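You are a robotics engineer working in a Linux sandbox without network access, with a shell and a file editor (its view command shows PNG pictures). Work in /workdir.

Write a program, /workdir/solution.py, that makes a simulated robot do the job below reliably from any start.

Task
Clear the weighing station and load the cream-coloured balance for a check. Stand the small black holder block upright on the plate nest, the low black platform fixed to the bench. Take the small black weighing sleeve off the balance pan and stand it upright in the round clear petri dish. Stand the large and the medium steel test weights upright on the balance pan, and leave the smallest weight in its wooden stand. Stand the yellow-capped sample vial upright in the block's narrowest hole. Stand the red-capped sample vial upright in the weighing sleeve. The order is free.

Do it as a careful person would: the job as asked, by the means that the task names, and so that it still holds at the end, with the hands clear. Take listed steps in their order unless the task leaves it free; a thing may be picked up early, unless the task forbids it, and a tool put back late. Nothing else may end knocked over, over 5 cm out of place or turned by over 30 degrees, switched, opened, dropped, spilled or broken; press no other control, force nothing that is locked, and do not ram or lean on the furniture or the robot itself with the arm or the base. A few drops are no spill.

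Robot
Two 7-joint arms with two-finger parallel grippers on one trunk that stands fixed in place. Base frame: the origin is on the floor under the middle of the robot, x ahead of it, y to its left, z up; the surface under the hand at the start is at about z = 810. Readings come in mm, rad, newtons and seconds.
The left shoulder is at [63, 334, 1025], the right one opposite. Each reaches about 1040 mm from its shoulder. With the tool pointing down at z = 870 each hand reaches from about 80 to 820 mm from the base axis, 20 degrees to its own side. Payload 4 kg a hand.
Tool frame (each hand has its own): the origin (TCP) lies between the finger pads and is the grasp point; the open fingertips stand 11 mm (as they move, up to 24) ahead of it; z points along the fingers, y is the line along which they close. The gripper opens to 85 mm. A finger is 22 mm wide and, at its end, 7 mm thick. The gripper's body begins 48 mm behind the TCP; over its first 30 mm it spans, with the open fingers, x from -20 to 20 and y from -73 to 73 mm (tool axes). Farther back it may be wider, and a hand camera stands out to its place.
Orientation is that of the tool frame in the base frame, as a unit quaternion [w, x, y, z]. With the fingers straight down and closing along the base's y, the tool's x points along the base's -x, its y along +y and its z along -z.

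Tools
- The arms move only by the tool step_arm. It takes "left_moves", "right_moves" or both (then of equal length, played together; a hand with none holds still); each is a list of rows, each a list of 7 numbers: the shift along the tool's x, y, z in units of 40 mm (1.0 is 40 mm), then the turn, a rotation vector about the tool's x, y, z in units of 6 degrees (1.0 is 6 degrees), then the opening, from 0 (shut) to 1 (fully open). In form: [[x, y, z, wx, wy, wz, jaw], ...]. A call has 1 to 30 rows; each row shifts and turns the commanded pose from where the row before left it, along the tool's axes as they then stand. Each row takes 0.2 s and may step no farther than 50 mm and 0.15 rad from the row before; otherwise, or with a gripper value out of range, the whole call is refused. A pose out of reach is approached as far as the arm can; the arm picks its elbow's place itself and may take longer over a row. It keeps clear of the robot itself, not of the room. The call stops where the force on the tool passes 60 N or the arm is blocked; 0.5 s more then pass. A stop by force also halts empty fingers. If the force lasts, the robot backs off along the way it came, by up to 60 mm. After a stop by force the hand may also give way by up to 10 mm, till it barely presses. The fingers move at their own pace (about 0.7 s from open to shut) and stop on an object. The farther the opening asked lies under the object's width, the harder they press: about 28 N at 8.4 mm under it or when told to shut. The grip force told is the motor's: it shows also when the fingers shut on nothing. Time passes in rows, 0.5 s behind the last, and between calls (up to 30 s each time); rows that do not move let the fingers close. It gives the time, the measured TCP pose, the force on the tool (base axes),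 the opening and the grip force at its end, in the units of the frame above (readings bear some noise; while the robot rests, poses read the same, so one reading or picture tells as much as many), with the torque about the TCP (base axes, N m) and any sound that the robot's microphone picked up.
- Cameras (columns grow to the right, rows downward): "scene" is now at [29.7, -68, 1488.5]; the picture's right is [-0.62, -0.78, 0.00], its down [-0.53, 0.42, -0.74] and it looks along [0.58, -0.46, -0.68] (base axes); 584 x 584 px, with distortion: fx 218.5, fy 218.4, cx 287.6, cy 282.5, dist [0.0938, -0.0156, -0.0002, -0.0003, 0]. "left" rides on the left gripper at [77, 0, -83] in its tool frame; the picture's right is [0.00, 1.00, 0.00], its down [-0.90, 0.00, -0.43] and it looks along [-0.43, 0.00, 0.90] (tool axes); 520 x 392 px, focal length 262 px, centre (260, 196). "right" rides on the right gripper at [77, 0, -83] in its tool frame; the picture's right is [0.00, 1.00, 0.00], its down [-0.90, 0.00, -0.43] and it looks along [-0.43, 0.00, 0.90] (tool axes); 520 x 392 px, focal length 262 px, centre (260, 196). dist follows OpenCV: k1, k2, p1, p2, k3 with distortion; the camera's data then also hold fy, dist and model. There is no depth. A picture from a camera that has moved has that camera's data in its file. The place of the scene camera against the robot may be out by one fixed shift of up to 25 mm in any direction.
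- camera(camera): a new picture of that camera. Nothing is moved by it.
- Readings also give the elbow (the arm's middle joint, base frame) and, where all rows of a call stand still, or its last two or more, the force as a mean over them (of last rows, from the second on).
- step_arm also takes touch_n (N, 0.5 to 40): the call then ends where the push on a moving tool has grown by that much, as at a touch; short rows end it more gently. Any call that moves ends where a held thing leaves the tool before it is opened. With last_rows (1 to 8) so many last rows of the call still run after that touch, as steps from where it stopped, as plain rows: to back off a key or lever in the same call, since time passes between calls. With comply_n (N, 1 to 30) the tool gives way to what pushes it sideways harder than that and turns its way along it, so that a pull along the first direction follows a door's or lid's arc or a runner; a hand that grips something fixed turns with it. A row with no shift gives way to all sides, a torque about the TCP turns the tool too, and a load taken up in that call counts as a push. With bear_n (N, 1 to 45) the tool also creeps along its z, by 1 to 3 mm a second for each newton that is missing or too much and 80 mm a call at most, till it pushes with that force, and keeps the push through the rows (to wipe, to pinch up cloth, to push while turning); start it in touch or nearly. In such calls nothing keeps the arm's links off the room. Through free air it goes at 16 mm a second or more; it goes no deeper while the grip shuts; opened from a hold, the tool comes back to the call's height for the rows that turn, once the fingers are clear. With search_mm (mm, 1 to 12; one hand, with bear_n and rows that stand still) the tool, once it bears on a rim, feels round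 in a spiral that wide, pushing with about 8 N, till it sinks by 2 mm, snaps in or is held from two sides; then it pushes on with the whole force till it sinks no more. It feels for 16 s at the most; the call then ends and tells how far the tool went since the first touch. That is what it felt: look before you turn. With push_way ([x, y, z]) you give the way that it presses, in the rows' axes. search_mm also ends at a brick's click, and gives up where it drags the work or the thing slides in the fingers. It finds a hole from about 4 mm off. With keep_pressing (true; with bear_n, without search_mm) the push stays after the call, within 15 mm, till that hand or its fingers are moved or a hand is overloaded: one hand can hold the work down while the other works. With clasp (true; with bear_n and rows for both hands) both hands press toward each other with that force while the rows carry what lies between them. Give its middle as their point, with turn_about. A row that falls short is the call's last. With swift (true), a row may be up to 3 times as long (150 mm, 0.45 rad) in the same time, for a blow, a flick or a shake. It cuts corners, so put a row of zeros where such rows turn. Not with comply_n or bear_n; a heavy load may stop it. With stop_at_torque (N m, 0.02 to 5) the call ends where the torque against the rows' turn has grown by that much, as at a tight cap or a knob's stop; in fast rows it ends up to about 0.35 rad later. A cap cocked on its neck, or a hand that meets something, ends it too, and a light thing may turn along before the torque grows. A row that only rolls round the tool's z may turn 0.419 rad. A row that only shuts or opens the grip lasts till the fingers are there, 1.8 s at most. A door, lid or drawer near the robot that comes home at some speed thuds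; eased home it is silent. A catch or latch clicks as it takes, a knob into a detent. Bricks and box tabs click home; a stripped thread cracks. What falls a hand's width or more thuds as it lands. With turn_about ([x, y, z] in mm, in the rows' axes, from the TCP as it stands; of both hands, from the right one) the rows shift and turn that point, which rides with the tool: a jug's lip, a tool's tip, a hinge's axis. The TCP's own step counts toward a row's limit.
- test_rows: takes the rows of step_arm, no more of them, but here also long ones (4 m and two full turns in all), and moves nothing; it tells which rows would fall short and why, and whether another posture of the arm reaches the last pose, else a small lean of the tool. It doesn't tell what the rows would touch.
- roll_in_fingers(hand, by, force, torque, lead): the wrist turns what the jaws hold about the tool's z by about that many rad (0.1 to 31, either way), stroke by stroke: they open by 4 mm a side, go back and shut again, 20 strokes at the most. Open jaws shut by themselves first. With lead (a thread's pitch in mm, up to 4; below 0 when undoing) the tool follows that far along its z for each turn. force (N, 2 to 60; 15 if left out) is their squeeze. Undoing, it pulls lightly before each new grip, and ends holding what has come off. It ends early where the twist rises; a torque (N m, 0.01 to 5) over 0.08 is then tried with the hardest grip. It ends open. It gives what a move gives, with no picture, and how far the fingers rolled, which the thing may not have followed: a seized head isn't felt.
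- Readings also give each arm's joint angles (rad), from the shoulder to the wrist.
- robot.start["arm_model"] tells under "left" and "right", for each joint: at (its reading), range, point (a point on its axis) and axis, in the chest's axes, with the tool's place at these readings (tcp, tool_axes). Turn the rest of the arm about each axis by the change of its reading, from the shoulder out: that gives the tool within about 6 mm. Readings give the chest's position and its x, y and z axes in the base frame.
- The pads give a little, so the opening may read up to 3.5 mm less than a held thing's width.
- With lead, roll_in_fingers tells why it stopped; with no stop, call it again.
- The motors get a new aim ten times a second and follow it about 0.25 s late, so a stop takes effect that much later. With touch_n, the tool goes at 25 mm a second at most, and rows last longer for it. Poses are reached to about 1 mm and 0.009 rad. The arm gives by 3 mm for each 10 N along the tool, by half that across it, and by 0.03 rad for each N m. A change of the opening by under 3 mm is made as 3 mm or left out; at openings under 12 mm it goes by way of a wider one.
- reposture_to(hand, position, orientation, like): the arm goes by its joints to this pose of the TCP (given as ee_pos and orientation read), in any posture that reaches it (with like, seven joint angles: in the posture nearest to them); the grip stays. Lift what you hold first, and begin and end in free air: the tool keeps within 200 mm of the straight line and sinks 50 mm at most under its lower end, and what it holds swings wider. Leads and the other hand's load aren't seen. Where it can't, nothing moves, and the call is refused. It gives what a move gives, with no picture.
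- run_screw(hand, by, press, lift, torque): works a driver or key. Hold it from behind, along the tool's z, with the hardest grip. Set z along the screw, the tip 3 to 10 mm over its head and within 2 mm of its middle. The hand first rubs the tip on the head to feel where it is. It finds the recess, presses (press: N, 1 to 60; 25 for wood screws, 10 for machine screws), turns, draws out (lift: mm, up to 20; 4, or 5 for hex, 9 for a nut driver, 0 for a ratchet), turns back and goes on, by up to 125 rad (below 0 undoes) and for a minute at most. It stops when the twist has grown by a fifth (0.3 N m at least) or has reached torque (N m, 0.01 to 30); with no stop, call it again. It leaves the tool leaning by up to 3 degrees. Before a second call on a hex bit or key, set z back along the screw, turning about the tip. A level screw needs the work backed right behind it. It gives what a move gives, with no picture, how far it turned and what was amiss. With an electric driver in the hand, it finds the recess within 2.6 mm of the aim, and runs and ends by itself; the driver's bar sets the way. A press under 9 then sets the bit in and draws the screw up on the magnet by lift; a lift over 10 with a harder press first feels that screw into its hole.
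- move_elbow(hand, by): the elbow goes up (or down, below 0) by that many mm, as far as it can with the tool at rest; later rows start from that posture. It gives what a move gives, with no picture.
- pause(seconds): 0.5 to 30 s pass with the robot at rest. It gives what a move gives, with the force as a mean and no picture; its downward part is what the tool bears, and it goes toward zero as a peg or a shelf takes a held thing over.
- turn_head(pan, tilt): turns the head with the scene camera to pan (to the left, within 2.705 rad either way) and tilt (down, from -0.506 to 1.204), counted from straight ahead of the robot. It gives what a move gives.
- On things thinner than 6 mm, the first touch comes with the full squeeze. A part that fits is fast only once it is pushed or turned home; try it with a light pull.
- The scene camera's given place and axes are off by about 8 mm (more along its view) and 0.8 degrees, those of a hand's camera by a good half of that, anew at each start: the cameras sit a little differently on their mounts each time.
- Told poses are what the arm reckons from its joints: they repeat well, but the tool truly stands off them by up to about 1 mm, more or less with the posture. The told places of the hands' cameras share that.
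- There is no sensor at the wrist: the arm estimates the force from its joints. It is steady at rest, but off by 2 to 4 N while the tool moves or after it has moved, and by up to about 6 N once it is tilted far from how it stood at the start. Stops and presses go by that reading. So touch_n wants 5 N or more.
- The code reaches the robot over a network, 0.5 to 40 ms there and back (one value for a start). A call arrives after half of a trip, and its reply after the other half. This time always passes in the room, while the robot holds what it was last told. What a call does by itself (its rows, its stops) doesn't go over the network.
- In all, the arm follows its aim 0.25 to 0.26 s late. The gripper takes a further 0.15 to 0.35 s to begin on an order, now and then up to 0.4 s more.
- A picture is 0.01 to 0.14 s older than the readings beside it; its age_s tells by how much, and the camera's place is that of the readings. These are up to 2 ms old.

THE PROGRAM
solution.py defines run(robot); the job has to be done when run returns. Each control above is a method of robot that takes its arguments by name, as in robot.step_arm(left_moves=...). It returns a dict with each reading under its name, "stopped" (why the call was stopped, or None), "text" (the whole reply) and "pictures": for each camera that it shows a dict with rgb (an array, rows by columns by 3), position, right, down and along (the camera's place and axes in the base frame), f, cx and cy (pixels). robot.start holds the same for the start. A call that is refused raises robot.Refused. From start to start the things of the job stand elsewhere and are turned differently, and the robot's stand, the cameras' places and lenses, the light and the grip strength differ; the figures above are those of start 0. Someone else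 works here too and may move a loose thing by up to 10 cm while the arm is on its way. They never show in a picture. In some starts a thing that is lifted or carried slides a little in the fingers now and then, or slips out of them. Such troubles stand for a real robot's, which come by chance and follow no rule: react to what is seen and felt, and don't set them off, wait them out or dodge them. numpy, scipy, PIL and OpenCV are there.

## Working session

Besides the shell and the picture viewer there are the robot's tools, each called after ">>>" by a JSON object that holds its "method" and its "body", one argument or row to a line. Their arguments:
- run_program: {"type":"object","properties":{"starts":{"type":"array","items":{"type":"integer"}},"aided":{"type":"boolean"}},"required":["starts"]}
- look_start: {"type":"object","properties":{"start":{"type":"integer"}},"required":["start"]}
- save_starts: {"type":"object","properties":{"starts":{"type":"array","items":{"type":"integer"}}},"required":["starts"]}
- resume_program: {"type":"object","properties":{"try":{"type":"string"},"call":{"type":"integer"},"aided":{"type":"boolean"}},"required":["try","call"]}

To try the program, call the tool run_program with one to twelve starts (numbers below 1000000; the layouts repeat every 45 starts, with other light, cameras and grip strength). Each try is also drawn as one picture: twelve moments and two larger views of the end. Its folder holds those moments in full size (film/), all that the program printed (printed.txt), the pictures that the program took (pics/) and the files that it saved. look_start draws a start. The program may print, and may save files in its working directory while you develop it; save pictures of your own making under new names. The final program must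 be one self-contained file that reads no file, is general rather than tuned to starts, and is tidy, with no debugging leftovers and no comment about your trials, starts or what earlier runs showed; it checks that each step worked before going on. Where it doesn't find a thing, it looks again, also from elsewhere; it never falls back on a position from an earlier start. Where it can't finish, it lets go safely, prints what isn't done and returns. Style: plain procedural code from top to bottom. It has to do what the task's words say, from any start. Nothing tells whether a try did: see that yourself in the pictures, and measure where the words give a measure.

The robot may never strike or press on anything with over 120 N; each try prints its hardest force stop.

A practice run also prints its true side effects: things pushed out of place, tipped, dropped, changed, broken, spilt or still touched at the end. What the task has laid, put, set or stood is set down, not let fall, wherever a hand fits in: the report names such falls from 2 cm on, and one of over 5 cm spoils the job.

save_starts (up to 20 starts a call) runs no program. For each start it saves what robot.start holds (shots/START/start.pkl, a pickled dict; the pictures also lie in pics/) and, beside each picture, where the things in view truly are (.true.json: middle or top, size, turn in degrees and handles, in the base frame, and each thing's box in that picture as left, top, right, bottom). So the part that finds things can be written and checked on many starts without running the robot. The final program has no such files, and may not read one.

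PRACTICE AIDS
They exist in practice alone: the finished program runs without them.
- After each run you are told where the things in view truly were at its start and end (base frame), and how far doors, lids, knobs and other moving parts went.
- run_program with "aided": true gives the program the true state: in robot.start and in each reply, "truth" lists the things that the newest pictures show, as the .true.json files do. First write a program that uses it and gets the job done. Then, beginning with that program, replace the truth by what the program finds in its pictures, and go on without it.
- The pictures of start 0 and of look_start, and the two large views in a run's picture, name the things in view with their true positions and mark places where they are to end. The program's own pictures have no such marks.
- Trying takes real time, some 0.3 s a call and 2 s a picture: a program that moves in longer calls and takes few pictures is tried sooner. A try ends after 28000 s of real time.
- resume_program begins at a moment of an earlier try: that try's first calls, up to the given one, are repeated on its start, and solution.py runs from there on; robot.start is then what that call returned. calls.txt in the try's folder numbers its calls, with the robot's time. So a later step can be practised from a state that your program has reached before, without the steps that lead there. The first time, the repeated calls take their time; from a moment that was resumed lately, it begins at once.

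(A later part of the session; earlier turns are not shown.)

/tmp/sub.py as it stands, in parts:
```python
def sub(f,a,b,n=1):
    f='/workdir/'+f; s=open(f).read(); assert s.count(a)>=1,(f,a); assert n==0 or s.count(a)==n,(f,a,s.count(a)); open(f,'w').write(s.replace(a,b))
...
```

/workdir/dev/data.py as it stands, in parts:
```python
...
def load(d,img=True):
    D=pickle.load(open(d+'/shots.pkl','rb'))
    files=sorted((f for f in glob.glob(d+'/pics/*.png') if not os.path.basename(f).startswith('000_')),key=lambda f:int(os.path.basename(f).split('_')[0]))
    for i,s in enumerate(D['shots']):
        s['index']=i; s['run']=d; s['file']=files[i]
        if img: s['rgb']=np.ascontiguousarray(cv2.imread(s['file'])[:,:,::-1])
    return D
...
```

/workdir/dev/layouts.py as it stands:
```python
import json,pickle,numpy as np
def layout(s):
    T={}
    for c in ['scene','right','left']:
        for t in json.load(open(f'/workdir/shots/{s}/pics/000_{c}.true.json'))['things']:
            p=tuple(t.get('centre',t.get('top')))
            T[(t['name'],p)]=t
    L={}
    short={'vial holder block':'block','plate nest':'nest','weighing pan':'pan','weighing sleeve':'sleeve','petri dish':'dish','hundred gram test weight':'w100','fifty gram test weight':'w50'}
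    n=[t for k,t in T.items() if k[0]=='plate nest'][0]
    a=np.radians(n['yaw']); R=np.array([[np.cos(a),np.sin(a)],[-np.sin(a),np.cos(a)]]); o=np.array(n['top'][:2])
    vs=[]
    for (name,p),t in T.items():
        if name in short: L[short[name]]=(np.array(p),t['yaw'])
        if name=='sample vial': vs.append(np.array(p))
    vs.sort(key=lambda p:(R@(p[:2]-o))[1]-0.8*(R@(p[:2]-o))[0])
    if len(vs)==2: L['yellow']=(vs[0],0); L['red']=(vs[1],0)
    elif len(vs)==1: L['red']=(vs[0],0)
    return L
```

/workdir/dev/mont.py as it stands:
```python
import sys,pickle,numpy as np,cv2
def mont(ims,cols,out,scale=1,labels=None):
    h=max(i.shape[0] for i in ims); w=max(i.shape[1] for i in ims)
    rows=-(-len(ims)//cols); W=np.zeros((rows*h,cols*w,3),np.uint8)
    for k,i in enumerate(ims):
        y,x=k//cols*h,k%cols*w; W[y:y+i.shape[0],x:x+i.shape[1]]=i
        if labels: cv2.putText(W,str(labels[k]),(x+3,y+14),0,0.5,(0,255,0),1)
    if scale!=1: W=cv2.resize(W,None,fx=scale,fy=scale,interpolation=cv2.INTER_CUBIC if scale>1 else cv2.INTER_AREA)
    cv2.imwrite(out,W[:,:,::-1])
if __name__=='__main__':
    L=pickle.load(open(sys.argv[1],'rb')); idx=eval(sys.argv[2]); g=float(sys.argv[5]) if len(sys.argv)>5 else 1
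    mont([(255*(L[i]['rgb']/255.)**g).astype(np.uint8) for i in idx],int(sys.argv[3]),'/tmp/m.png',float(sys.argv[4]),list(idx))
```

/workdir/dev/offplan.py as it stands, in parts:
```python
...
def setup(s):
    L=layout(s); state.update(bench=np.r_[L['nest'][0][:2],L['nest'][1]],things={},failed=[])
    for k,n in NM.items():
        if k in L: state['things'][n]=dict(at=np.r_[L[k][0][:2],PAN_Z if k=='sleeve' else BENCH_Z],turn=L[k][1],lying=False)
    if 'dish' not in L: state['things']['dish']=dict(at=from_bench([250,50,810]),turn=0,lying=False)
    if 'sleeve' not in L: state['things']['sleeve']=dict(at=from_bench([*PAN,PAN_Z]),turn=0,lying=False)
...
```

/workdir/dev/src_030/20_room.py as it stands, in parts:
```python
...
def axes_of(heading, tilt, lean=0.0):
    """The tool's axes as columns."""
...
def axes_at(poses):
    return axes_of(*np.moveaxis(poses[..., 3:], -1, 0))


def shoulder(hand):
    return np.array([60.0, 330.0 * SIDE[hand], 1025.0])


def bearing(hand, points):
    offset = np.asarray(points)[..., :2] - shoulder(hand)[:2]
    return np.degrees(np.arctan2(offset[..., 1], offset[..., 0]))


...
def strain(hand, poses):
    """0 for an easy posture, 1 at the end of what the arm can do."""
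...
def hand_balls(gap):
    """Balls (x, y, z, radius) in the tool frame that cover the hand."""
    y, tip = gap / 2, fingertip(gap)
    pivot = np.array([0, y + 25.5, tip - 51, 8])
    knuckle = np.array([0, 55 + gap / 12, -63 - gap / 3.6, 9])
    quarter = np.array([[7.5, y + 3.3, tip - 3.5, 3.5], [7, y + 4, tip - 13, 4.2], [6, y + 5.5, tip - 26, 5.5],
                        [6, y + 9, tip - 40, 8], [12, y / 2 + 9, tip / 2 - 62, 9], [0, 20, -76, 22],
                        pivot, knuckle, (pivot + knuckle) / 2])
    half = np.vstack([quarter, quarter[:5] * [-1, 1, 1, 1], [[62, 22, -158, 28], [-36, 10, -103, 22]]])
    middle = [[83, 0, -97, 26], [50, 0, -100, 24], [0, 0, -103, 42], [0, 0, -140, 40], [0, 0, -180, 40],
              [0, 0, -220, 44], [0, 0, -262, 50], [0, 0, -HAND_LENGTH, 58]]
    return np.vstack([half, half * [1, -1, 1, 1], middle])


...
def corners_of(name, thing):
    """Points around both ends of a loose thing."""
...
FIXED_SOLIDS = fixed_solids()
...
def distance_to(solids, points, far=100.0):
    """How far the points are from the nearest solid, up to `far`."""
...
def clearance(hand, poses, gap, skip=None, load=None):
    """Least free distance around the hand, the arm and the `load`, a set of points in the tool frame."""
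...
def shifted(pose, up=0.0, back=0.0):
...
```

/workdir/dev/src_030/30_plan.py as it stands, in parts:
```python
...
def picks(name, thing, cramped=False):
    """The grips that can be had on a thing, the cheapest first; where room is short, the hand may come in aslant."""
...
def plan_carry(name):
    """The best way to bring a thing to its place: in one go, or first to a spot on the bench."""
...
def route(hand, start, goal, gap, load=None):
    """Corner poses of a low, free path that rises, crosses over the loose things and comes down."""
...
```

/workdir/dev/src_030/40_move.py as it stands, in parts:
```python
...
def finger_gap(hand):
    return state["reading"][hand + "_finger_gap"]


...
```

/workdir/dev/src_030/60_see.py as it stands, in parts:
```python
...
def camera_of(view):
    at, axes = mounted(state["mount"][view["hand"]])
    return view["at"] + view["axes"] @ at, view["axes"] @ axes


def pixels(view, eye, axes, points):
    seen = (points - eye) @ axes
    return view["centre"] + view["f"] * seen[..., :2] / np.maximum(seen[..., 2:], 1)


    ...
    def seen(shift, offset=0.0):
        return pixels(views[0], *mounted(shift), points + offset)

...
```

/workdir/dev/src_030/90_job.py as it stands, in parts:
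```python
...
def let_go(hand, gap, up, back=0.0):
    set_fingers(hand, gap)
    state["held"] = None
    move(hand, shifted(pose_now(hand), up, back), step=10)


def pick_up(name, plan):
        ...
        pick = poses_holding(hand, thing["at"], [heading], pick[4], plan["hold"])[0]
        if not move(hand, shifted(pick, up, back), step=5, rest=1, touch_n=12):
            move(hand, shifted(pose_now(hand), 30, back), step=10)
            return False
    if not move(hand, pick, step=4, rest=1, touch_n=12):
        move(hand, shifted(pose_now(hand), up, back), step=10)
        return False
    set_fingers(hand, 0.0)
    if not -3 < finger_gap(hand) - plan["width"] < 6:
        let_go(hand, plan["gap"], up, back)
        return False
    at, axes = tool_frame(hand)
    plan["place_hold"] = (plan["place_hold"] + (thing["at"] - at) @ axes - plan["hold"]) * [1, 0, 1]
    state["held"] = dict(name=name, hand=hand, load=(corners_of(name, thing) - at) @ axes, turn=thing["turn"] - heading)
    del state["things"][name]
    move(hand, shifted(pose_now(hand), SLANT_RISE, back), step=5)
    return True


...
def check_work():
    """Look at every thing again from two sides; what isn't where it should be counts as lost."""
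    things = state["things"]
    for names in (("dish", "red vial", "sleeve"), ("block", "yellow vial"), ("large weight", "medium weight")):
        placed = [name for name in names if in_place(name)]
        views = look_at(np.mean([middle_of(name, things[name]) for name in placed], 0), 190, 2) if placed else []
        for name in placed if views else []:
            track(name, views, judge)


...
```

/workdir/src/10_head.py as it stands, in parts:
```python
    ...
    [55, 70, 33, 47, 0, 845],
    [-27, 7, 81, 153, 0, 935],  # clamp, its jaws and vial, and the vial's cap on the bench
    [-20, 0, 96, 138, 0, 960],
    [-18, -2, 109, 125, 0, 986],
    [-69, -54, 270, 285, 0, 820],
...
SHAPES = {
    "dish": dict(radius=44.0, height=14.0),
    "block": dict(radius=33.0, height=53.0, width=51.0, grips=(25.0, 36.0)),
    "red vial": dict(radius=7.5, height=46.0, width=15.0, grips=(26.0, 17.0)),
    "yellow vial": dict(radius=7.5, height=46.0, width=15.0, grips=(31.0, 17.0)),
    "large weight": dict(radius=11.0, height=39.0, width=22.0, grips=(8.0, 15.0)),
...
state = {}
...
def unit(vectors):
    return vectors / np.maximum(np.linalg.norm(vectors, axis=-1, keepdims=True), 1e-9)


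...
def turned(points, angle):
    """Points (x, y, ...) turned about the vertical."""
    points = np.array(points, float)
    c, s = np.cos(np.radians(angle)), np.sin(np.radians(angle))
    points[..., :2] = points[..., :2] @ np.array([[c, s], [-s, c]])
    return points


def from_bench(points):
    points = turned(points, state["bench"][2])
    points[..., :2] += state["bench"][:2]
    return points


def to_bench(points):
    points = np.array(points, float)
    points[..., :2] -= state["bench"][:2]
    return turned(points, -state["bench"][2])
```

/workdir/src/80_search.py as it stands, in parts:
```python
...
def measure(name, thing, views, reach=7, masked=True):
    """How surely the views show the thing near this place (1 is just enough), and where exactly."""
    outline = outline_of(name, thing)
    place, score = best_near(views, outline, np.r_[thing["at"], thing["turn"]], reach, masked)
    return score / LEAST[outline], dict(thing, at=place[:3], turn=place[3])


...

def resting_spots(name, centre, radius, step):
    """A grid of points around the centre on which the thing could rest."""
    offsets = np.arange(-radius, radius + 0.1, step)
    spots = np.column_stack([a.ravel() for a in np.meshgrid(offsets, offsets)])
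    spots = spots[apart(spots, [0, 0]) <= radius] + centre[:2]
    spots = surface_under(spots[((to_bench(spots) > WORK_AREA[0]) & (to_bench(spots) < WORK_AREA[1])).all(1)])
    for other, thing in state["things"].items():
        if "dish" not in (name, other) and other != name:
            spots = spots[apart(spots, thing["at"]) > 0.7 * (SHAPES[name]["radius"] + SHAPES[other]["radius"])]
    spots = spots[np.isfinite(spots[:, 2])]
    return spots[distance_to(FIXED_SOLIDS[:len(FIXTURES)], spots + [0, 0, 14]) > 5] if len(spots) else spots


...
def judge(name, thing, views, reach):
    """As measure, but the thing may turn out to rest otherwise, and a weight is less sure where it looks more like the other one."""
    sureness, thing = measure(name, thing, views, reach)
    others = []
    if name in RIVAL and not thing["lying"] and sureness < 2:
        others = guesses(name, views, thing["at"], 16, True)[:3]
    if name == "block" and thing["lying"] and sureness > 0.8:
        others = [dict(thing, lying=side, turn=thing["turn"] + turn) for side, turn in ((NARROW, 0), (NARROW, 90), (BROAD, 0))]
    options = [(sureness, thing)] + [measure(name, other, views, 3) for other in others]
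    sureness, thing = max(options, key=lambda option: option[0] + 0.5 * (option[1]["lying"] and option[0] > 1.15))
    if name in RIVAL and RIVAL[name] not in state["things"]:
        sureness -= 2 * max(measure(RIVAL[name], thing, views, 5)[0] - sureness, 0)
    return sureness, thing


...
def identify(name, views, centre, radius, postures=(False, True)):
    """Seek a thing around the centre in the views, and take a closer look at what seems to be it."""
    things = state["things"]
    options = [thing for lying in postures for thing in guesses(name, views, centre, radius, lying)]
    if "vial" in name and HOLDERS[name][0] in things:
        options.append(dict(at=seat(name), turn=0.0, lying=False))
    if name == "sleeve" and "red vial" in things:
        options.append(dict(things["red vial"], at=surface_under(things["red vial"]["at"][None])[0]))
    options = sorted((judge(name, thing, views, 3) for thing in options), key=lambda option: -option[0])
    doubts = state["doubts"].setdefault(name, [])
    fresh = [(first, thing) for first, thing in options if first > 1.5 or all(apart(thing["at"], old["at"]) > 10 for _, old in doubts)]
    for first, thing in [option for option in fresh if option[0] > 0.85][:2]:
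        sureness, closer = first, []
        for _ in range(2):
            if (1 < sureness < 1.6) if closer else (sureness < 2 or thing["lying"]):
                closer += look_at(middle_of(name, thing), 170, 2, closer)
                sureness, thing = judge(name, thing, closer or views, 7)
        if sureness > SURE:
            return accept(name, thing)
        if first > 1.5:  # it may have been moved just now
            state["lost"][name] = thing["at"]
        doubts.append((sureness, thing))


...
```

>>> {"method": "resume_program", "body": {
  "try": "032_start7677",
  "call": 418
}}

```text
start 7677: the program ran to its end; ended at 766 s after 0 calls; force stops 0; side effects: sample is still touched; picture: runs/034_start7677/film.png
truly, at the start (base frame, mm): vial holder block middle [797.0, 204.0, 836.0], turned 85.0 degrees; plate nest top [786.0, -226.0, 839.0], turned 45.0 degrees; weighing sleeve top [644.0, 297.0, 871.0], turned 91.0 degrees; petri dish top [877.0, 13.0, 814.0], turned -153.0 degrees; hundred gram test weight middle [453.0, -25.0, 829.0], turned 104.0 degrees; weighing pan top [668.0, 310.0, 868.0], turned 45.0 degrees; fifty gram test weight middle [399.0, -45.0, 825.0], turned -176.0 degrees; sample vial middle [974.0, 54.0, 833.0], turned -121.0 degrees; holder block narrow hole top [782.0, 193.0, 835.0], turned 85.0 degrees; sample vial middle [588.0, -208.0, 833.0], turned -65.0 degrees; vial cap middle [451.0, 177.0, 946.0], turned -13.0 degrees; vial cap middle [465.0, 192.0, 946.0], turned -44.0 degrees; vial cap middle [436.0, 163.0, 946.0], turned -8.0 degrees; vial cap middle [478.0, 206.0, 946.0], turned -69.0 degrees; vial cap middle [422.0, 149.0, 946.0], turned -150.0 degrees; vial cap middle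 [408.0, 135.0, 946.0], turned 15.0 degrees
truly, at the end (base frame, mm): vial holder block middle [786.0, -223.0, 865.0], turned -132.0 degrees; plate nest top [786.0, -226.0, 839.0], turned 45.0 degrees; weighing sleeve top [875.0, 12.0, 817.0], turned 83.0 degrees; petri dish top [877.0, 13.0, 814.0], turned -153.0 degrees; hundred gram test weight middle [687.0, 316.0, 887.0], turned 174.0 degrees; weighing pan top [668.0, 310.0, 867.0], turned 45.0 degrees; fifty gram test weight middle [648.0, 305.0, 882.0], turned -91.0 degrees; sample vial middle [765.0, -135.0, 943.0], turned -149.0 degrees; holder block narrow hole top [805.0, -223.0, 864.0], turned -132.0 degrees; sample vial middle [875.0, 12.0, 840.0], turned -100.0 degrees; glass vial middle [697.0, -150.0, 962.0], turned 75.0 degrees; front clamp jaw middle [712.0, -165.0, 925.0], slid to -1.1 (shut -1.0, open 3.0); rear clamp jaw middle [682.0, -135.0, 925.0], slid to -1.1 (shut -1.0, open 3.0); vial clamp module middle [692.0, -145.0, 875.0], turned 45.0 degrees; air hose middle [656.0, -31.0, 838.0]; clamp sensor lead middle [644.0, -42.0, 821.0]
truly, parts that move: rear clamp jaw slides from -1 (shut) to 3 (open) mm: -1.1 at the start, -1.1 to -1.1 on the way, -1.1 at the end; emergency stop slides from 0 (shut) to 6 (open) mm: 0 at the start, 0 to 0 on the way, 0 at the end; clamp valve turns from 0 (shut) to 90 (open) degrees: 0 at the start, 0 to 0 on the way, 0 at the end; shaker run key slides from 0 (shut) to 2 (open) mm: -0 at the start, -0 to -0 on the way, -0 at the end; air pump switch turns from 0 (shut) to 90 (open) degrees: 0 at the start, 0 to 0 on the way, 0 at the end; mains switch turns from 0 (shut) to 90 (open) degrees: 90 at the start, 90 to 90 on the way, 90 at the end; shaker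 speed dial turns from -60 (shut) to 60 (open) degrees: -60 at the start, -60 to -60 on the way, -60 at the end; shaker heat dial turns from -60 (shut) to 60 (open) degrees: -60 at the start, -60 to -60 on the way, -60 at the end
765.6 [761.6, -124.8, 972.0] [0.1, 1.9, -3.5]
```

>>> {"method": "resume_program", "body": {
  "try": "032_start7677",
  "call": 428
}}

```text
start 7677: the program ran to its end; ended at 782 s after 0 calls; force stops 0; side effects: sample is still touched; picture: runs/035_start7677/film.png
truly, at the start (base frame, mm): vial holder block middle [797.0, 204.0, 836.0], turned 85.0 degrees; plate nest top [786.0, -226.0, 839.0], turned 45.0 degrees; weighing sleeve top [644.0, 297.0, 871.0], turned 91.0 degrees; petri dish top [877.0, 13.0, 814.0], turned -153.0 degrees; hundred gram test weight middle [453.0, -25.0, 829.0], turned 104.0 degrees; weighing pan top [668.0, 310.0, 868.0], turned 45.0 degrees; fifty gram test weight middle [399.0, -45.0, 825.0], turned -176.0 degrees; sample vial middle [974.0, 54.0, 833.0], turned -121.0 degrees; holder block narrow hole top [782.0, 193.0, 835.0], turned 85.0 degrees; sample vial middle [588.0, -208.0, 833.0], turned -65.0 degrees; vial cap middle [451.0, 177.0, 946.0], turned -13.0 degrees; vial cap middle [465.0, 192.0, 946.0], turned -44.0 degrees; vial cap middle [436.0, 163.0, 946.0], turned -8.0 degrees; vial cap middle [478.0, 206.0, 946.0], turned -69.0 degrees; vial cap middle [422.0, 149.0, 946.0], turned -150.0 degrees; vial cap middle [408.0, 135.0, 946.0], turned 15.0 degrees
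truly, at the end (base frame, mm): vial holder block middle [787.0, -222.0, 865.0], turned -130.0 degrees; plate nest top [786.0, -226.0, 839.0], turned 45.0 degrees; weighing sleeve top [875.0, 12.0, 817.0], turned 83.0 degrees; petri dish top [877.0, 13.0, 814.0], turned -153.0 degrees; sample vial middle [809.0, -220.0, 910.0], turned -149.0 degrees; holder block narrow hole top [805.0, -221.0, 864.0], turned -130.0 degrees; sample vial middle [875.0, 12.0, 840.0], turned -100.0 degrees; front clamp jaw middle [712.0, -165.0, 925.0], slid to -1.1 (shut -1.0, open 3.0); glass vial middle [697.0, -150.0, 962.0], turned 75.0 degrees; rear clamp jaw middle [682.0, -135.0, 925.0], slid to -1.1 (shut -1.0, open 3.0); vial clamp module middle [692.0, -145.0, 875.0], turned 45.0 degrees; air hose middle [656.0, -31.0, 838.0]; petri dish middle [877.0, 13.0, 817.0], turned -153.0 degrees; microplate lid middle [967.0, -388.0, 823.0], turned 45.0 degrees; clamp sensor lead middle [644.0, -42.0, 821.0]; air hose middle [649.0, -34.0, 819.0]
truly, parts that move: front clamp jaw slides from -1 (shut) to 3 (open) mm: -1.1 at the start, -1.1 to -1.1 on the way, -1.1 at the end; rear clamp jaw slides from -1 (shut) to 3 (open) mm: -1.1 at the start, -1.1 to -1.1 on the way, -1.1 at the end
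782.4 [812.1, -207.2, 938.6] [0.6, 1.5, -5.1]
```

```bash
cd /workdir; cat > solution.py <<'E'
def run(robot):
    print(robot.start["text"])
    robot.camera(camera="left"); robot.camera(camera="scene")
E
```

```text
(no output)
```

>>> {"method": "resume_program", "body": {
  "try": "032_start7677",
  "call": 429
}}

```text
start 7677: the program ran to its end; ended at 785 s after 2 calls; force stops 0; side effects: sample is still touched; picture: runs/036_start7677/film.png
truly, at the start (base frame, mm): vial holder block middle [797.0, 204.0, 836.0], turned 85.0 degrees; plate nest top [786.0, -226.0, 839.0], turned 45.0 degrees; weighing sleeve top [644.0, 297.0, 871.0], turned 91.0 degrees; petri dish top [877.0, 13.0, 814.0], turned -153.0 degrees; hundred gram test weight middle [453.0, -25.0, 829.0], turned 104.0 degrees; weighing pan top [668.0, 310.0, 868.0], turned 45.0 degrees; fifty gram test weight middle [399.0, -45.0, 825.0], turned -176.0 degrees; sample vial middle [974.0, 54.0, 833.0], turned -121.0 degrees; holder block narrow hole top [782.0, 193.0, 835.0], turned 85.0 degrees; sample vial middle [588.0, -208.0, 833.0], turned -65.0 degrees; vial cap middle [451.0, 177.0, 946.0], turned -13.0 degrees; vial cap middle [465.0, 192.0, 946.0], turned -44.0 degrees; vial cap middle [436.0, 163.0, 946.0], turned -8.0 degrees; vial cap middle [478.0, 206.0, 946.0], turned -69.0 degrees; vial cap middle [422.0, 149.0, 946.0], turned -150.0 degrees; vial cap middle [408.0, 135.0, 946.0], turned 15.0 degrees
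truly, at the end (base frame, mm): vial holder block middle [786.0, -223.0, 865.0], turned -131.0 degrees; plate nest top [786.0, -226.0, 839.0], turned 45.0 degrees; weighing sleeve top [875.0, 12.0, 817.0], turned 83.0 degrees; petri dish top [877.0, 13.0, 814.0], turned -153.0 degrees; weighing pan top [668.0, 310.0, 867.0], turned 45.0 degrees; fifty gram test weight middle [648.0, 305.0, 882.0], turned -91.0 degrees; sample vial middle [805.0, -222.0, 915.0], turned -148.0 degrees; holder block narrow hole top [804.0, -222.0, 864.0], turned -131.0 degrees; sample vial middle [875.0, 12.0, 840.0], turned -100.0 degrees; front clamp jaw middle [712.0, -165.0, 925.0], slid to -1.1 (shut -1.0, open 3.0); glass vial middle [697.0, -150.0, 962.0], turned 75.0 degrees; rear clamp jaw middle [682.0, -135.0, 925.0], slid to -1.1 (shut -1.0, open 3.0); vial clamp module middle [692.0, -145.0, 875.0], turned 45.0 degrees; air hose middle [656.0, -31.0, 838.0]; clamp sensor lead middle [644.0, -42.0, 821.0]; air hose middle [649.0, -34.0, 819.0]
truly, parts that move: front clamp jaw slides from -1 (shut) to 3 (open) mm: -1.1 at the start, -1.1 to -1.1 on the way, -1.1 at the end; rear clamp jaw slides from -1 (shut) to 3 (open) mm: -1.1 at the start, -1.1 to -1.1 on the way, -1.1 at the end
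time: 785.3
left_ee_pos: [801.5, -211.8, 943.7]
left_orientation: [0.284, 0.718, -0.465, 0.433]
left_contact_force: [1.6, 2.8, 1.4]
left_moment: [-0.33, -0.14, -0.36]
left_finger_gap: 14.5
left_grip_force: 27.8
left_joint angles: [0.382, 1.215, -0.176, 0.646, -0.965, 0.644, 1.388]
left_elbow: [427.1, 188.1, 1173.0]
right_ee_pos: [190.3, -812.4, 1200.8]
right_orientation: [0.052, 0.79, -0.606, 0.071]
right_contact_force: [1.2, -2.0, 0.2]
right_moment: [0.15, 0.26, 0.0]
right_finger_gap: 65.1
right_grip_force: 0.1
right_joint angles: [-0.836, 0.403, 0.878, 0.972, -0.372, 1.717, 0.248]
right_elbow: [167.9, -461.1, 1410.1]
left joints allow a turn about the tool's z of: [1.745, -4.538]
chest position: [-0.3, -0.2, 1024.7]
chest axes: [[1.0, 0.0, 0.0001], [0.0, 1.0, 0.0], [-0.0001, 0.0, 1.0]]
head pan, tilt: [0.056, 0.871]
```

>>> {"method": "resume_program", "body": {
  "try": "032_start7677",
  "call": 450
}}

```text
start 7677: the program ran to its end; ended at 820 s after 2 calls; force stops 0; side effects: sample is still touched; clamp jaw front is still touched; picture: runs/037_start7677/film.png
truly, at the start (base frame, mm): vial holder block middle [797.0, 204.0, 836.0], turned 85.0 degrees; plate nest top [786.0, -226.0, 839.0], turned 45.0 degrees; weighing sleeve top [644.0, 297.0, 871.0], turned 91.0 degrees; petri dish top [877.0, 13.0, 814.0], turned -153.0 degrees; hundred gram test weight middle [453.0, -25.0, 829.0], turned 104.0 degrees; weighing pan top [668.0, 310.0, 868.0], turned 45.0 degrees; fifty gram test weight middle [399.0, -45.0, 825.0], turned -176.0 degrees; sample vial middle [974.0, 54.0, 833.0], turned -121.0 degrees; holder block narrow hole top [782.0, 193.0, 835.0], turned 85.0 degrees; sample vial middle [588.0, -208.0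, 833.0], turned -65.0 degrees; vial cap middle [451.0, 177.0, 946.0], turned -13.0 degrees; vial cap middle [465.0, 192.0, 946.0], turned -44.0 degrees; vial cap middle [436.0, 163.0, 946.0], turned -8.0 degrees; vial cap middle [478.0, 206.0, 946.0], turned -69.0 degrees; vial cap middle [422.0, 149.0, 946.0], turned -150.0 degrees; vial cap middle [408.0, 135.0, 946.0], turned 15.0 degrees
truly, at the end (base frame, mm): vial holder block middle [785.0, -223.0, 865.0], turned -132.0 degrees; plate nest top [786.0, -226.0, 839.0], turned 45.0 degrees; weighing sleeve top [875.0, 12.0, 817.0], turned 83.0 degrees; petri dish top [877.0, 13.0, 814.0], turned -153.0 degrees; weighing pan top [668.0, 310.0, 867.0], turned 45.0 degrees; fifty gram test weight middle [648.0, 305.0, 882.0], turned -91.0 degrees; sample vial middle [803.0, -222.0, 889.0], turned -149.0 degrees; holder block narrow hole top [803.0, -222.0, 864.0], turned -132.0 degrees; sample vial middle [875.0, 12.0, 840.0], turned -100.0 degrees; front clamp jaw middle [712.0, -165.0, 925.0], slid to -0.9 (shut -1.0, open 3.0); glass vial middle [697.0, -150.0, 962.0], turned 75.0 degrees; vial clamp module middle [692.0, -145.0, 875.0], turned 45.0 degrees; rear clamp jaw middle [682.0, -135.0, 925.0], slid to -0.9 (shut -1.0, open 3.0); air hose middle [656.0, -31.0, 838.0]; clamp sensor lead middle [643.0, -42.0, 821.0]; air hose middle [649.0, -34.0, 819.0]
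truly, parts that move: front clamp jaw slides from -1 (shut) to 3 (open) mm: -1.1 at the start, -1.1 to -0.8 on the way, -0.9 at the end; rear clamp jaw slides from -1 (shut) to 3 (open) mm: -1.1 at the start, -1.1 to -0.8 on the way, -0.9 at the end
time: 819.6
left_ee_pos: [800.3, -211.1, 918.2]
left_orientation: [0.285, 0.715, -0.472, 0.43]
left_contact_force: [2.4, 0.8, -2.6]
left_mean force: [1.27, 1.32, -3.83]
left_moment: [-0.56, 0.09, -0.2]
left_finger_gap: 14.5
left_grip_force: 27.7
left_joint angles: [0.38, 1.25, -0.173, 0.646, -1.004, 0.649, 1.45]
left_elbow: [431.8, 187.0, 1159.1]
right_ee_pos: [190.5, -812.1, 1200.5]
right_orientation: [0.052, 0.79, -0.606, 0.071]
right_contact_force: [0.5, -1.1, 1.2]
right_mean force: [0.54, -1.15, 1.18]
right_moment: [-0.15, 0.21, -0.37]
right_finger_gap: 65.1
right_grip_force: 0.0
right_joint angles: [-0.836, 0.403, 0.876, 0.972, -0.372, 1.717, 0.248]
right_elbow: [168.0, -461.1, 1410.2]
left joints allow a turn about the tool's z of: [1.745, -4.538]
chest position: [-0.2, -0.2, 1024.7]
chest axes: [[1.0, 0.0, 0.0], [0.0, 1.0, 0.0], [0.0, 0.0, 1.0]]
head pan, tilt: [0.056, 0.871]
```

```bash
cd /workdir; cat > /tmp/c.py <<'E'
import json,glob,os,pickle
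exec(''.join(open('/workdir/src/'+f).read() for f in ['10_head.py','20_room.py','30_plan.py','40_move.py','50_look.py']))
np.set_printoptions(suppress=True,precision=1,linewidth=200)
state.update(bench=np.array([786,-226,45.]),things={},failed=[])
ax=Rotation.from_quat([0.715,-0.472,0.43,0.285]).as_matrix(); at=np.array([800.3,-211.1,918.2])
pose=np.r_[at,np.degrees(np.arctan2(ax[0,1],-ax[1,1])),np.degrees(np.arctan2(ax[2,0],-ax[2,2]))]
print(pose,to_bench(at),clearance('left',pose[None],14.5),clearance('left',pose[None],29),clearance('left',pose[None],24))
B=hand_balls(14.5); C=at+B[:,:3]@ax.T; d=distance_to(FIXED_SOLIDS,C)-B[:,3]
for i in d.argsort()[:6]: print(B[i],to_bench(C[i]),d[i])
for p in ([-9.2,95.5,925],[-9.2,90,960],[0,90,960],[0,96,960],[7,81,935],[0,88,950]): print(p,(from_bench(p)-at)@ax)
D=pickle.load(open('/workdir/runs/033_start7677/shots.pkl','rb')); seen={}
for s in D['shots']:
    for t in s['truth'] or []:
        if 'clamp' in t['name'] or t['name']=='glass vial' and t['centre'][2]>950: seen[t['name']]=t
for t in seen.values(): print(t)
E
python3 /tmp/c.py; ls runs/037_start7677/pics
```

```text
[ 800.3 -211.1  918.2  -66.9   62.1] [ 20.6   0.4 918.2] [6.3] [6.9] [6.9]
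[  0.   56.2 -67.    9. ] [ -9.3  76.3 949.6] 6.370538711547852
[  0.  20. -76.  22.] [ 27.2  70.2 953.8] 7.643791198730469
[   0.    0. -103.   42.] [ 54.7  84.8 966.4] 14.188934326171875
[  0.   44.5 -46.8   8.5] [ -5.2  55.4 940.2] 17.646352767944336
[ -36.   10. -103.   22.] [ 51.7 104.2 934.6] 22.66092300415039
[-12.   12.6 -49.8   9. ] [ 27.5  51.1 930.9] 27.201236724853516
[-9.2, 95.5, 925] [-30.1  63.2 -71.2]
[-9.2, 90, 960] [  3.2  61.2 -83.1]
[0, 90, 960] [  1.6  52.7 -86.2]
[0, 96, 960] [ -1.   54.9 -91.1]
[7, 81, 935] [-17.8  42.8 -69.4]
[0, 88, 950] [ -6.4  51.9 -79.8]
{'name': 'glass vial', 'centre': [697.0, -150.0, 962.0], 'size': [15.0, 15.0, 45.0], 'yaw': 75.0, 'tilt': 0, 'foot_top_z': [940.0, 985.0]}
{'name': 'rear clamp jaw', 'centre': [682.0, -135.0, 925.0], 'moves': 'slides', 'axis': [-0.71, 0.71, 0.0], 'now': -1.1, 'shut_open': [-1.0, 3.0]}
{'name': 'front clamp jaw', 'centre': [712.0, -165.0, 925.0], 'moves': 'slides', 'axis': [0.71, -0.71, 0.0], 'now': -1.1, 'shut_open': [-1.0, 3.0]}
{'name': 'clamp valve', 'centre': [620.0, -505.0, 862.0], 'handles': [[622.0, -506.0, 868.0]], 'moves': 'turns', 'axis': [-0.18, 0.18, -0.97], 'pivot': [619.0, -503.0, 852.0], 'now': 0.0, 'shut_open': [0.0, 90.0]}
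{'name': 'vial clamp module', 'centre': [692.0, -145.0, 875.0], 'size': [36.0, 80.0, 130.0], 'yaw': 45.0, 'tilt': 0, 'foot_top_z': [810.0, 939.0]}
{'name': 'clamp sensor lead', 'centre': [644.0, -42.0, 821.0], 'corners': [[654.0, 42.0, 807.0], [647.0, -111.0, 838.0], [671.0, -129.0, 845.0], [655.0, 42.0, 797.0]], 'top_z': 845.0}
503_left.json
503_left.png
504_scene.json
504_scene.png
```

```bash
cd /workdir; cat dev/sub.py; python3 - <<'E'
exec(open('/workdir/dev/sub.py').read())
sub(H,"[-27, 7, 81, 153, 0, 935],","[-27, 9, 81, 153, 0, 940],")
sub(R,"""    pivot = np.array([0, y + 25.5, tip - 51, 8])
    knuckle = np.array([0, 55 + gap / 12, -63 - gap / 3.6, 9])
""","""    pivot = np.array([6, y + 25.5, tip - 51, 8])
    knuckle = np.array([6, 55 + gap / 12, -63 - gap / 3.6, 9])
""")
sub(R,"""[12, y / 2 + 9, tip / 2 - 62, 9], [0, 20, -76, 22],
                        pivot, knuckle, (pivot + knuckle) / 2])
    half = np.vstack([quarter, quarter[:5] * [-1, 1, 1, 1], [[62, 22, -158, 28], [-36, 10, -103, 22]]])""",
"""[12, y / 2 + 9, tip / 2 - 62, 9], pivot, knuckle, (pivot + knuckle) / 2])
    half = np.vstack([quarter, quarter * [-1, 1, 1, 1], [[0, 20, -76, 22], [62, 22, -158, 28], [-36, 10, -103, 22]]])""")
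sub(Q,'''    """As measure, but the thing may turn out to rest otherwise, and a weight is less sure where it looks more like the other one."""''',
'''    """As measure, but the thing may turn out to rest otherwise, and a weight is less sure where it looks more like something else."""''')
sub(Q,"""    if name in RIVAL and RIVAL[name] not in state["things"]:
        sureness -= 2 * max(measure(RIVAL[name], thing, views, 5)[0] - sureness, 0)
""","""    if name in RIVAL and sureness > 0.85:
        alike = ["red vial", "yellow vial"] + [RIVAL[name]] * (RIVAL[name] not in state["things"])
        sureness -= 2 * max(max(measure(other, thing, views, 5)[0] for other in alike) - sureness, 0)
""")
sub(Q,"""(sureness < 2 or thing["lying"]):""","""(sureness < 2 or thing["lying"] or name in RIVAL):""")
sub(J,"""    if not -3 < finger_gap(hand) - plan["width"] < 6:
        let_go(hand, plan["gap"], up, back)
        return False
""","""    mistaken = name in RIVAL and not plan["lying"] and abs(finger_gap(hand) - SHAPES[RIVAL[name]]["width"]) < 1.2
    if mistaken:
        swap_weights()
    if mistaken or not -3 < finger_gap(hand) - plan["width"] < 6:
        let_go(hand, plan["gap"], up, back)
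        return False
""")
sub(Q,"""def resting_spots(""",'''def swap_weights():
    """Give each weight the name of the other, for which it has been taken."""
    for known in (state["things"], state["lost"]):
        known.update({RIVAL[name]: known.pop(name) for name in RIVAL if name in known})


def resting_spots(''')
sub(J,'''    """Look at every thing again from two sides; what isn't where it should be counts as lost."""
    things = state["things"]
''','''    """Look at every thing again from two sides; what isn't where it should be, or was never found, counts as lost."""
    things = state["things"]
    state["lost"].update({name: None for name in SHAPES if name not in things})
''')
E
(python3 dev/offplan.py "range(0,23)" > /tmp/plan_a.txt 2>&1 &) ; python3 dev/offplan.py "range(23,45)" > /tmp/plan_b.txt 2>&1; sleep 20; cat /tmp/plan_a.txt /tmp/plan_b.txt
```

```text
def sub(f,a,b,n=1):
    f='/workdir/'+f; s=open(f).read(); assert s.count(a)>=1,(f,a); assert n==0 or s.count(a)==n,(f,a,s.count(a)); open(f,'w').write(s.replace(a,b))
def span(f,a,b,new):
    f='/workdir/'+f; s=open(f).read(); i=s.index(a); j=s.index(b,i) if b else len(s); open(f,'w').write(s[:i]+new+s[j:])
H,R,P,M,L,S,F,Q,J=['src/'+n+'.py' for n in '10_head 20_room 30_plan 40_move 50_look 60_see 70_find 80_search 90_job'.split()]
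1 45 yel:r30/2.6 3s
2 0 red:l30/7.2R 16s
3 45 blo:l38/3.6R 11s
5 45 blo:l38/3.3R 7s
7 45 blo:l38/3.7R 7s
10 45 blo:r-10/7.6 NOROUTE 8s
14 0 blo:r30/3.5 4s
15 45 blo:l46/3.7R 15s
16 90 red:l30/3.6 9s
17 0 red:l30/4.3R 19s
18 0 red:l30/3.9R 9s
19 0 red:r30/2.5 med:r-30/3.0 2s
21 45 blo:l38/3.3R yel:r62/2.6 14s
26 0 red:r22/3.9 14s
27 45 blo:l22/3.2R yel:r68/4.5 14s
29 45 med:r-22/4.0 8s
39 45 yel:r74/14.5R red:r54/2.7 blo:r10/5.7 8s
41 45 blo:l10/4.1R 10s
42 45 yel:l68/8.4R red:l30/10.3R 39s
```

```bash
cd /workdir; cat > /tmp/p10.py <<'E'
import sys; sys.argv=['x']
exec(open('/workdir/dev/offplan.py').read().split("if __name__")[0])
setup(10); T=state['things']; state['tries']={n:0 for n in SHAPES}
print({n:(to_bench(t['at']),round(t['turn']-45)) for n,t in T.items()})
T0=dict(T)
for n in list(T):
    if n not in('block','dish'): T.pop(n)
for cr in (False,True):
    G=picks('block',T['block'],cr)
    for g in G[:8]:
        print(cr,g['hand'],g['pick'],'cost %.1f'%g['cost'],'gap',g['gap'],'slant',g['slant'],'room',clearance(g['hand'],np.array([shifted(g['pick'],u) for u in (0,6,14,20,35,60)]),g['gap'],'block'),'strain',strain(g['hand'],g['pick'][None]))
p=plan_carry('block'); print(p)
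th=T.pop('block'); load=(corners_of('block',th)-p['pick'][:3])@axes_of(*p['pick'][3:])
for u in (14,30,50,80,120): print(u,clearance(p['hand'],shifted(p['pick'],u)[None],p['width'],load=load),clearance(p['hand'],shifted(p['pick'],u)[None],p['width']),strain(p['hand'],shifted(p['pick'],u)[None]))
print(route(p['hand'],shifted(p['pick'],14,p['slant']),shifted(p['place'],28),p['width'],load))
B=hand_balls(p['gap']); C=p['pick'][:3]+B[:,:3]@axes_at(p['pick']).T; d=distance_to(FIXED_SOLIDS,C)-B[:,3]
for i in d.argsort()[:6]: print(B[i],to_bench(C[i]),d[i])
E
python3 /tmp/p10.py
```

```text
{'block': (array([ 59.4,  90.5, 810. ]), 27), 'sleeve': (array([282.8, 472.3, 868. ]), 68), 'large weight': (array([ 50.2, 408. , 810. ]), 129), 'medium weight': (array([-101.1,  524. ,  810. ]), -47), 'yellow vial': (array([131.5, 149.9, 810. ]), -45), 'red vial': (array([-125.9,  241.8,  810. ]), -45), 'dish': (array([350. ,  98.3, 810. ]), -102)}
True right [ 767.1 -180.6  871.5 -108.   -10. ] cost 5.1 gap 60.0 slant 0 room [ 2.8  7.8 10.6 11.4 15.8 24.4] strain [0.8]
True right [ 767.1 -180.6  871.5   72.    10. ] cost 7.2 gap 60.0 slant 0 room [ 1.9  4.2  8.9 11.4 15.8 24.4] strain [0.8]
True right [ 773.4 -193.1  871.5  -18.    10. ] cost 9.1 gap 55.0 slant 0 room [ 2.7  2.7  2.7  3.5  5.6 14.1] strain [0.6]
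True right [ 767.1 -180.6  866.    72.    10. ] cost 12.1 gap 60.0 slant 0 room [ 0.4  2.1  5.5  9.3 14.  21. ] strain [0.8]
True right [ 773.4 -193.1  866.   -18.    10. ] cost 12.7 gap 55.0 slant 0 room [ 0.2  2.7  2.7  2.7  5.6 12.2] strain [0.6]
True right [ 773.4 -193.1  860.5  -18.    10. ] cost 18.8 gap 55.0 slant 0 room [-0.   0.4  2.7  2.7  5.4  8.8] strain [0.6]
True right [ 763.4 -192.   871.5   72.    10. ] cost 22.2 gap 60.0 slant 0 room [-0.1 -0.1 -0.1  1.5  5.1 12.9] strain [0.7]
True right [ 763.4 -192.   871.5 -108.   -10. ] cost 23.0 gap 60.0 slant 0 room [-0.1 -0.1 -0.1  1.5  5.1 12.9] strain [0.7]
{'headings': array([ 72., 252.]), 'width': np.float64(51.0), 'gap': np.float64(60.0), 'tilt': -10, 'hold': array([20.5,  0. , 58.9]), 'slant': 0, 'place_tilt': -10, 'place_hold': array([20.5,  0. , 58.9]), 'lying': False, 'cost': np.float64(7.551846880550933), 'risk': 0, 'hand': 'right', 'pick': array([ 767.1, -180.6,  871.5, -108. ,  -10. ]), 'final': True, 'place': array([ 794.3, -290.6,  900.5, -147.3,  -10. ]), 'target': array([ 786., -296.,  839.])}
14 [11.3] [11.9] [0.8]
30 [11.3] [16.1] [0.9]
50 [18.3] [20.] [0.9]
80 [18.3] [29.6] [1.]
120 [18.3] [35.] [1.1]
None
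[  50.    0. -100.   24.] [  8.9  64.8 961.3] 2.811624526977539
[ 83.   0. -97.  26.] [-19.6  50.3 952.7] 7.248394012451172
[  6.   60.  -79.7   9. ] [ 23.4 139.5 949. ] 7.961658477783203
[  6.   57.8 -55.8   8.5] [ 28.1 139.4 925.5] 10.615303039550781
[   0.    0. -103.   42.] [ 52.3  86.9 973. ] 12.426795959472656
[  6.   55.5 -31.9   8. ] [ 32.8 139.3 902. ] 15.828628540039062
```

```bash
cd /workdir; cat > /tmp/ov.py <<'E'
exec(open('/workdir/dev/off.py').read())
ims=[];lab=[]
for d in ['/workdir/runs/033_start8788']:
    V=setup(d); c=from_bench([-10,105,935]); cand=[]
    for v in V:
        if v['gap']<84: continue
        eye,ax=camera_of(v); uv=pixels(v,eye,ax,c); dist=np.linalg.norm(eye-c)
        if 40<uv[0]<480 and 40<uv[1]<280 and dist<260 and (c-eye)@ax[:,2]>50: cand.append((dist,v['index'],unit(eye-c)))
    cand.sort(key=lambda x:x[0]); ch=[]
    for x in cand:
        if all(np.linalg.norm(x[2]-y[2])>0.3 for y in ch): ch.append(x)
    for dist,i,u in ch[:8]:
        v=V[i]; eye,ax=camera_of(v); cc=pixels(v,eye,ax,c); k=200/(60*v['f']/dist)
        im=cv2.warpAffine(v['rgb'],np.array([[k,0,200-k*cc[0]],[0,k,200-k*cc[1]]]),(400,400),flags=cv2.INTER_CUBIC); im=(255*(im/255.)**.55).astype(np.uint8)
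        for x0,x1,y0,y1,b,t in FIXTURES[(FIXTURES[:,2]>80)&(FIXTURES[:,3]<160)]:
            P=from_bench([[x0,y0,t],[x1,y0,t],[x1,y1,t],[x0,y1,t]]); q=(pixels(v,eye,ax,P)-cc)*k+200
            cv2.polylines(im,[np.round(q).astype(np.int32)],True,(255,0,0) if t<950 else (0,255,0),1,cv2.LINE_AA)
        ims.append(im); lab.append(f'{i} {np.round(turned(u,-state["bench"][2]),1)}')
mont(ims,4,'/tmp/m.png',1,lab)
E
python3 /tmp/ov.py
```

```text
(no output)
```

View /tmp/m.png

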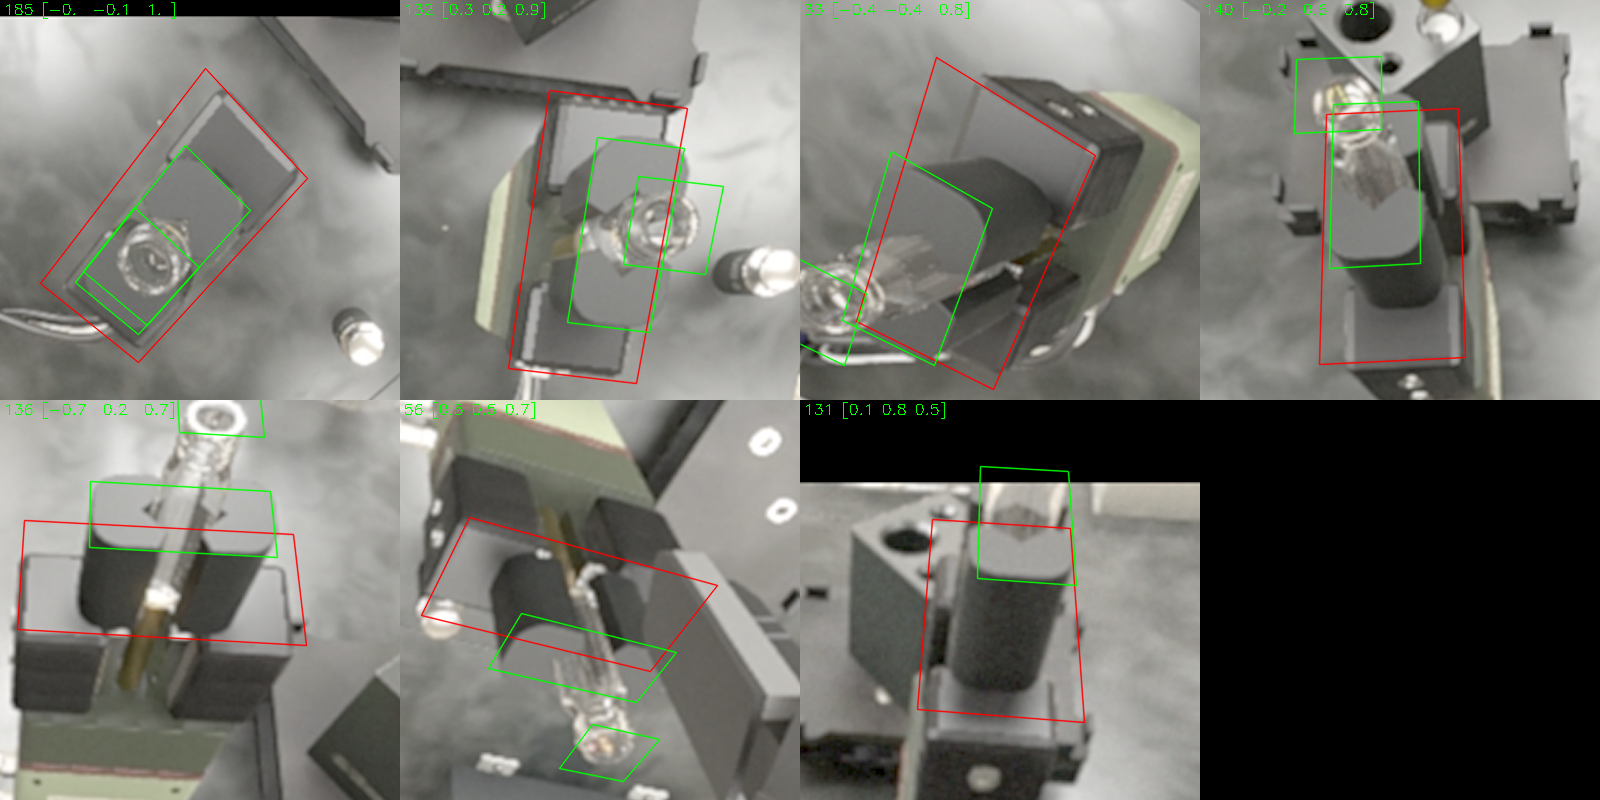

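```bash
cd /workdir; python3 - <<'E'
exec(open('/workdir/dev/sub.py').read())
sub(H,"""[-27, 9, 81, 153, 0, 940],  # clamp, its jaws and vial, and the vial's cap on the bench
""","""[-27, 7, 81, 153, 0, 935],  # clamp, its jaws and vial, and the vial's cap on the bench
    [-22, 2, 87, 147, 0, 948],
""")
sub(R,"np.array([6, y + 25.5, tip - 51, 8])","np.array([5, y + 25.5, tip - 51, 8])")
sub(R,"np.array([6, 55 + gap / 12, -63 - gap / 3.6, 9])","np.array([5, 55 + gap / 12, -63 - gap / 3.6, 9])")
E
python3 /tmp/p10.py; python3 /tmp/c.py | head -4
```

```text
{'block': (array([ 59.4,  90.5, 810. ]), 27), 'sleeve': (array([282.8, 472.3, 868. ]), 68), 'large weight': (array([ 50.2, 408. , 810. ]), 129), 'medium weight': (array([-101.1,  524. ,  810. ]), -47), 'yellow vial': (array([131.5, 149.9, 810. ]), -45), 'red vial': (array([-125.9,  241.8,  810. ]), -45), 'dish': (array([350. ,  98.3, 810. ]), -102)}
True right [ 767.1 -180.6  871.5 -108.   -10. ] cost 6.3 gap 60.0 slant 0 room [ 2.8  6.3 11.9 14.9 18.8 25.8] strain [0.8]
True right [ 767.1 -180.6  871.5   72.    10. ] cost 7.2 gap 60.0 slant 0 room [ 1.9  4.2  8.9 12.5 15.9 25.8] strain [0.8]
True right [ 773.4 -193.1  866.   -18.    10. ] cost 7.5 gap 55.0 slant 0 room [ 3.3  3.6  3.6  4.2  7.1 15.5] strain [0.6]
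True right [ 773.4 -193.1  871.5  -18.    10. ] cost 7.7 gap 55.0 slant 0 room [ 3.6  3.6  4.   6.8  7.1 18.1] strain [0.6]
True right [ 763.4 -192.   866.  -108.   -10. ] cost 8.5 gap 60.0 slant 0 room [ 1.9  2.7  2.8  3.9  8.  13.9] strain [0.7]
True right [ 773.4 -193.1  860.5  -18.    10. ] cost 8.6 gap 55.0 slant 0 room [ 1.   3.6  3.6  3.6  7.1 13.3] strain [0.6]
True right [ 763.4 -192.   871.5 -108.   -10. ] cost 8.6 gap 60.0 slant 0 room [ 2.6  2.8  3.7  7.   8.2 13.9] strain [0.7]
True right [ 763.4 -192.   871.5   72.    10. ] cost 9.6 gap 60.0 slant 0 room [ 0.9  2.8  3.7  7.   8.2 13.9] strain [0.7]
{'headings': array([ 72., 252.]), 'width': np.float64(51.0), 'gap': np.float64(60.0), 'tilt': 10, 'hold': array([-20.5,   0. ,  58.9]), 'slant': 0, 'place_tilt': 10, 'place_hold': array([-20.5,   0. ,  58.9]), 'lying': False, 'cost': np.float64(8.50016535729255), 'risk': 0, 'hand': 'right', 'pick': array([ 767.1, -180.6,  871.5,   72. ,   10. ]), 'final': True, 'place': array([ 795.9, -295.5,  900.5,    2.7,   10. ]), 'target': array([ 786., -296.,  839.])}
14 [8.9] [8.9] [0.8]
30 [11.3] [14.1] [0.9]
50 [18.8] [23.5] [0.9]
80 [20.3] [30.5] [1.]
120 [20.3] [35.] [1.1]
None
[ -36.  -10. -103.   22.] [ 16.2  79.7 966.7] 1.919637680053711
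[   0.    0. -103.   42.] [ 52.3  86.9 973. ] 12.647415161132812
[ -5.  -60.  -79.7   9. ] [ 24.3 140.  949.1] 13.308271408081055
[ -5.  -57.8 -55.8   8.5] [ 29.  139.8 925.6] 13.492774963378906
[ -36.   10. -103.   22.] [ 25.2  61.9 966.7] 17.01178741455078
[-7.5 33.3 15.6  3.5] [ 79.2  63.2 854.9] 17.608736038208008
[ 800.3 -211.1  918.2  -66.9   62.1] [ 20.6   0.4 918.2] [-0.5] [-4.3] [-3.]
[ -5.   56.2 -67.    9. ] [ -8.5  78.5 945.2] -0.517486572265625
[  5.   56.2 -67.    9. ] [-10.2  74.2 954.1] 5.19066047668457
[  0.  20. -76.  22.] [ 27.2  70.2 953.8] 7.643791198730469
```

```bash
cd /workdir; cat >> /tmp/p10.py <<'E'
h=p['hand']; a=shifted(p['pick'],14); b=shifted(p['place'],28)
hp=np.r_[shoulder(h)[:2] + turned([500, 0], bearing(h,a)), HIGH, bearing(h,a), 10]
print('up',route(h,a,hp,51,load)); print('down',route(h,hp,b,51,load)); print(strain(h,np.array([a,b])),clearance(h,np.array([a,b]),51,load=load))
for t in np.linspace(0,1,11):
    q=a+(b-a)*t; print(q,[ (round(float(strain(h,shifted(q,u)[None])[0]),2), int(clearance(h,shifted(q,u)[None],51,load=load)[0])) for u in (0,30,60,90)])
E
python3 /tmp/p10.py | tail -14
```

```text
up [array([ 767.1, -180.6,  926.7,   72. ,   10. ]), array([ 722.6, -130.9, 1068.4,   22.5,   10. ]), array([ 549.2, -226.6, 1200. ,   11.9,   10. ])]
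down [array([ 691.2, -323.4, 1000.3,    3.8,   10. ]), array([ 795.9, -295.5,  928.5,    2.7,   10. ])]
[0.8 0.8] [ 8.9 28. ]
[ 767.1 -180.6  885.5   72.    10. ] [(0.81, 8), (0.89, 14), (0.98, 20), (1.09, 20)]
[ 769.9 -192.1  889.8   65.1   10. ] [(0.78, 6), (0.86, 15), (0.95, 15), (1.06, 15)]
[ 772.8 -203.6  894.1   58.1   10. ] [(0.75, 0), (0.83, 11), (0.93, 11), (1.04, 11)]
[ 775.7 -215.1  898.4   51.2   10. ] [(0.73, 0), (0.81, 7), (0.91, 7), (1.02, 7)]
[ 778.6 -226.6  902.7   44.3   10. ] [(0.71, 2), (0.8, 4), (0.9, 4), (1.01, 4)]
[ 781.5 -238.1  907.    37.3   10. ] [(0.7, 4), (0.79, 7), (0.9, 7), (1.01, 7)]
[ 784.4 -249.5  911.3   30.4   10. ] [(0.7, 10), (0.8, 14), (0.9, 14), (1.02, 14)]
[ 787.3 -261.   915.6   23.5   10. ] [(0.71, 12), (0.8, 21), (0.91, 21), (1.03, 23)]
[ 790.1 -272.5  919.9   16.5   10. ] [(0.73, 18), (0.82, 29), (0.93, 29), (1.05, 32)]
[ 793.  -284.   924.2    9.6   10. ] [(0.75, 23), (0.85, 35), (0.96, 35), (1.08, 35)]
[ 795.9 -295.5  928.5    2.7   10. ] [(0.78, 28), (0.88, 35), (0.99, 35), (1.11, 35)]
```

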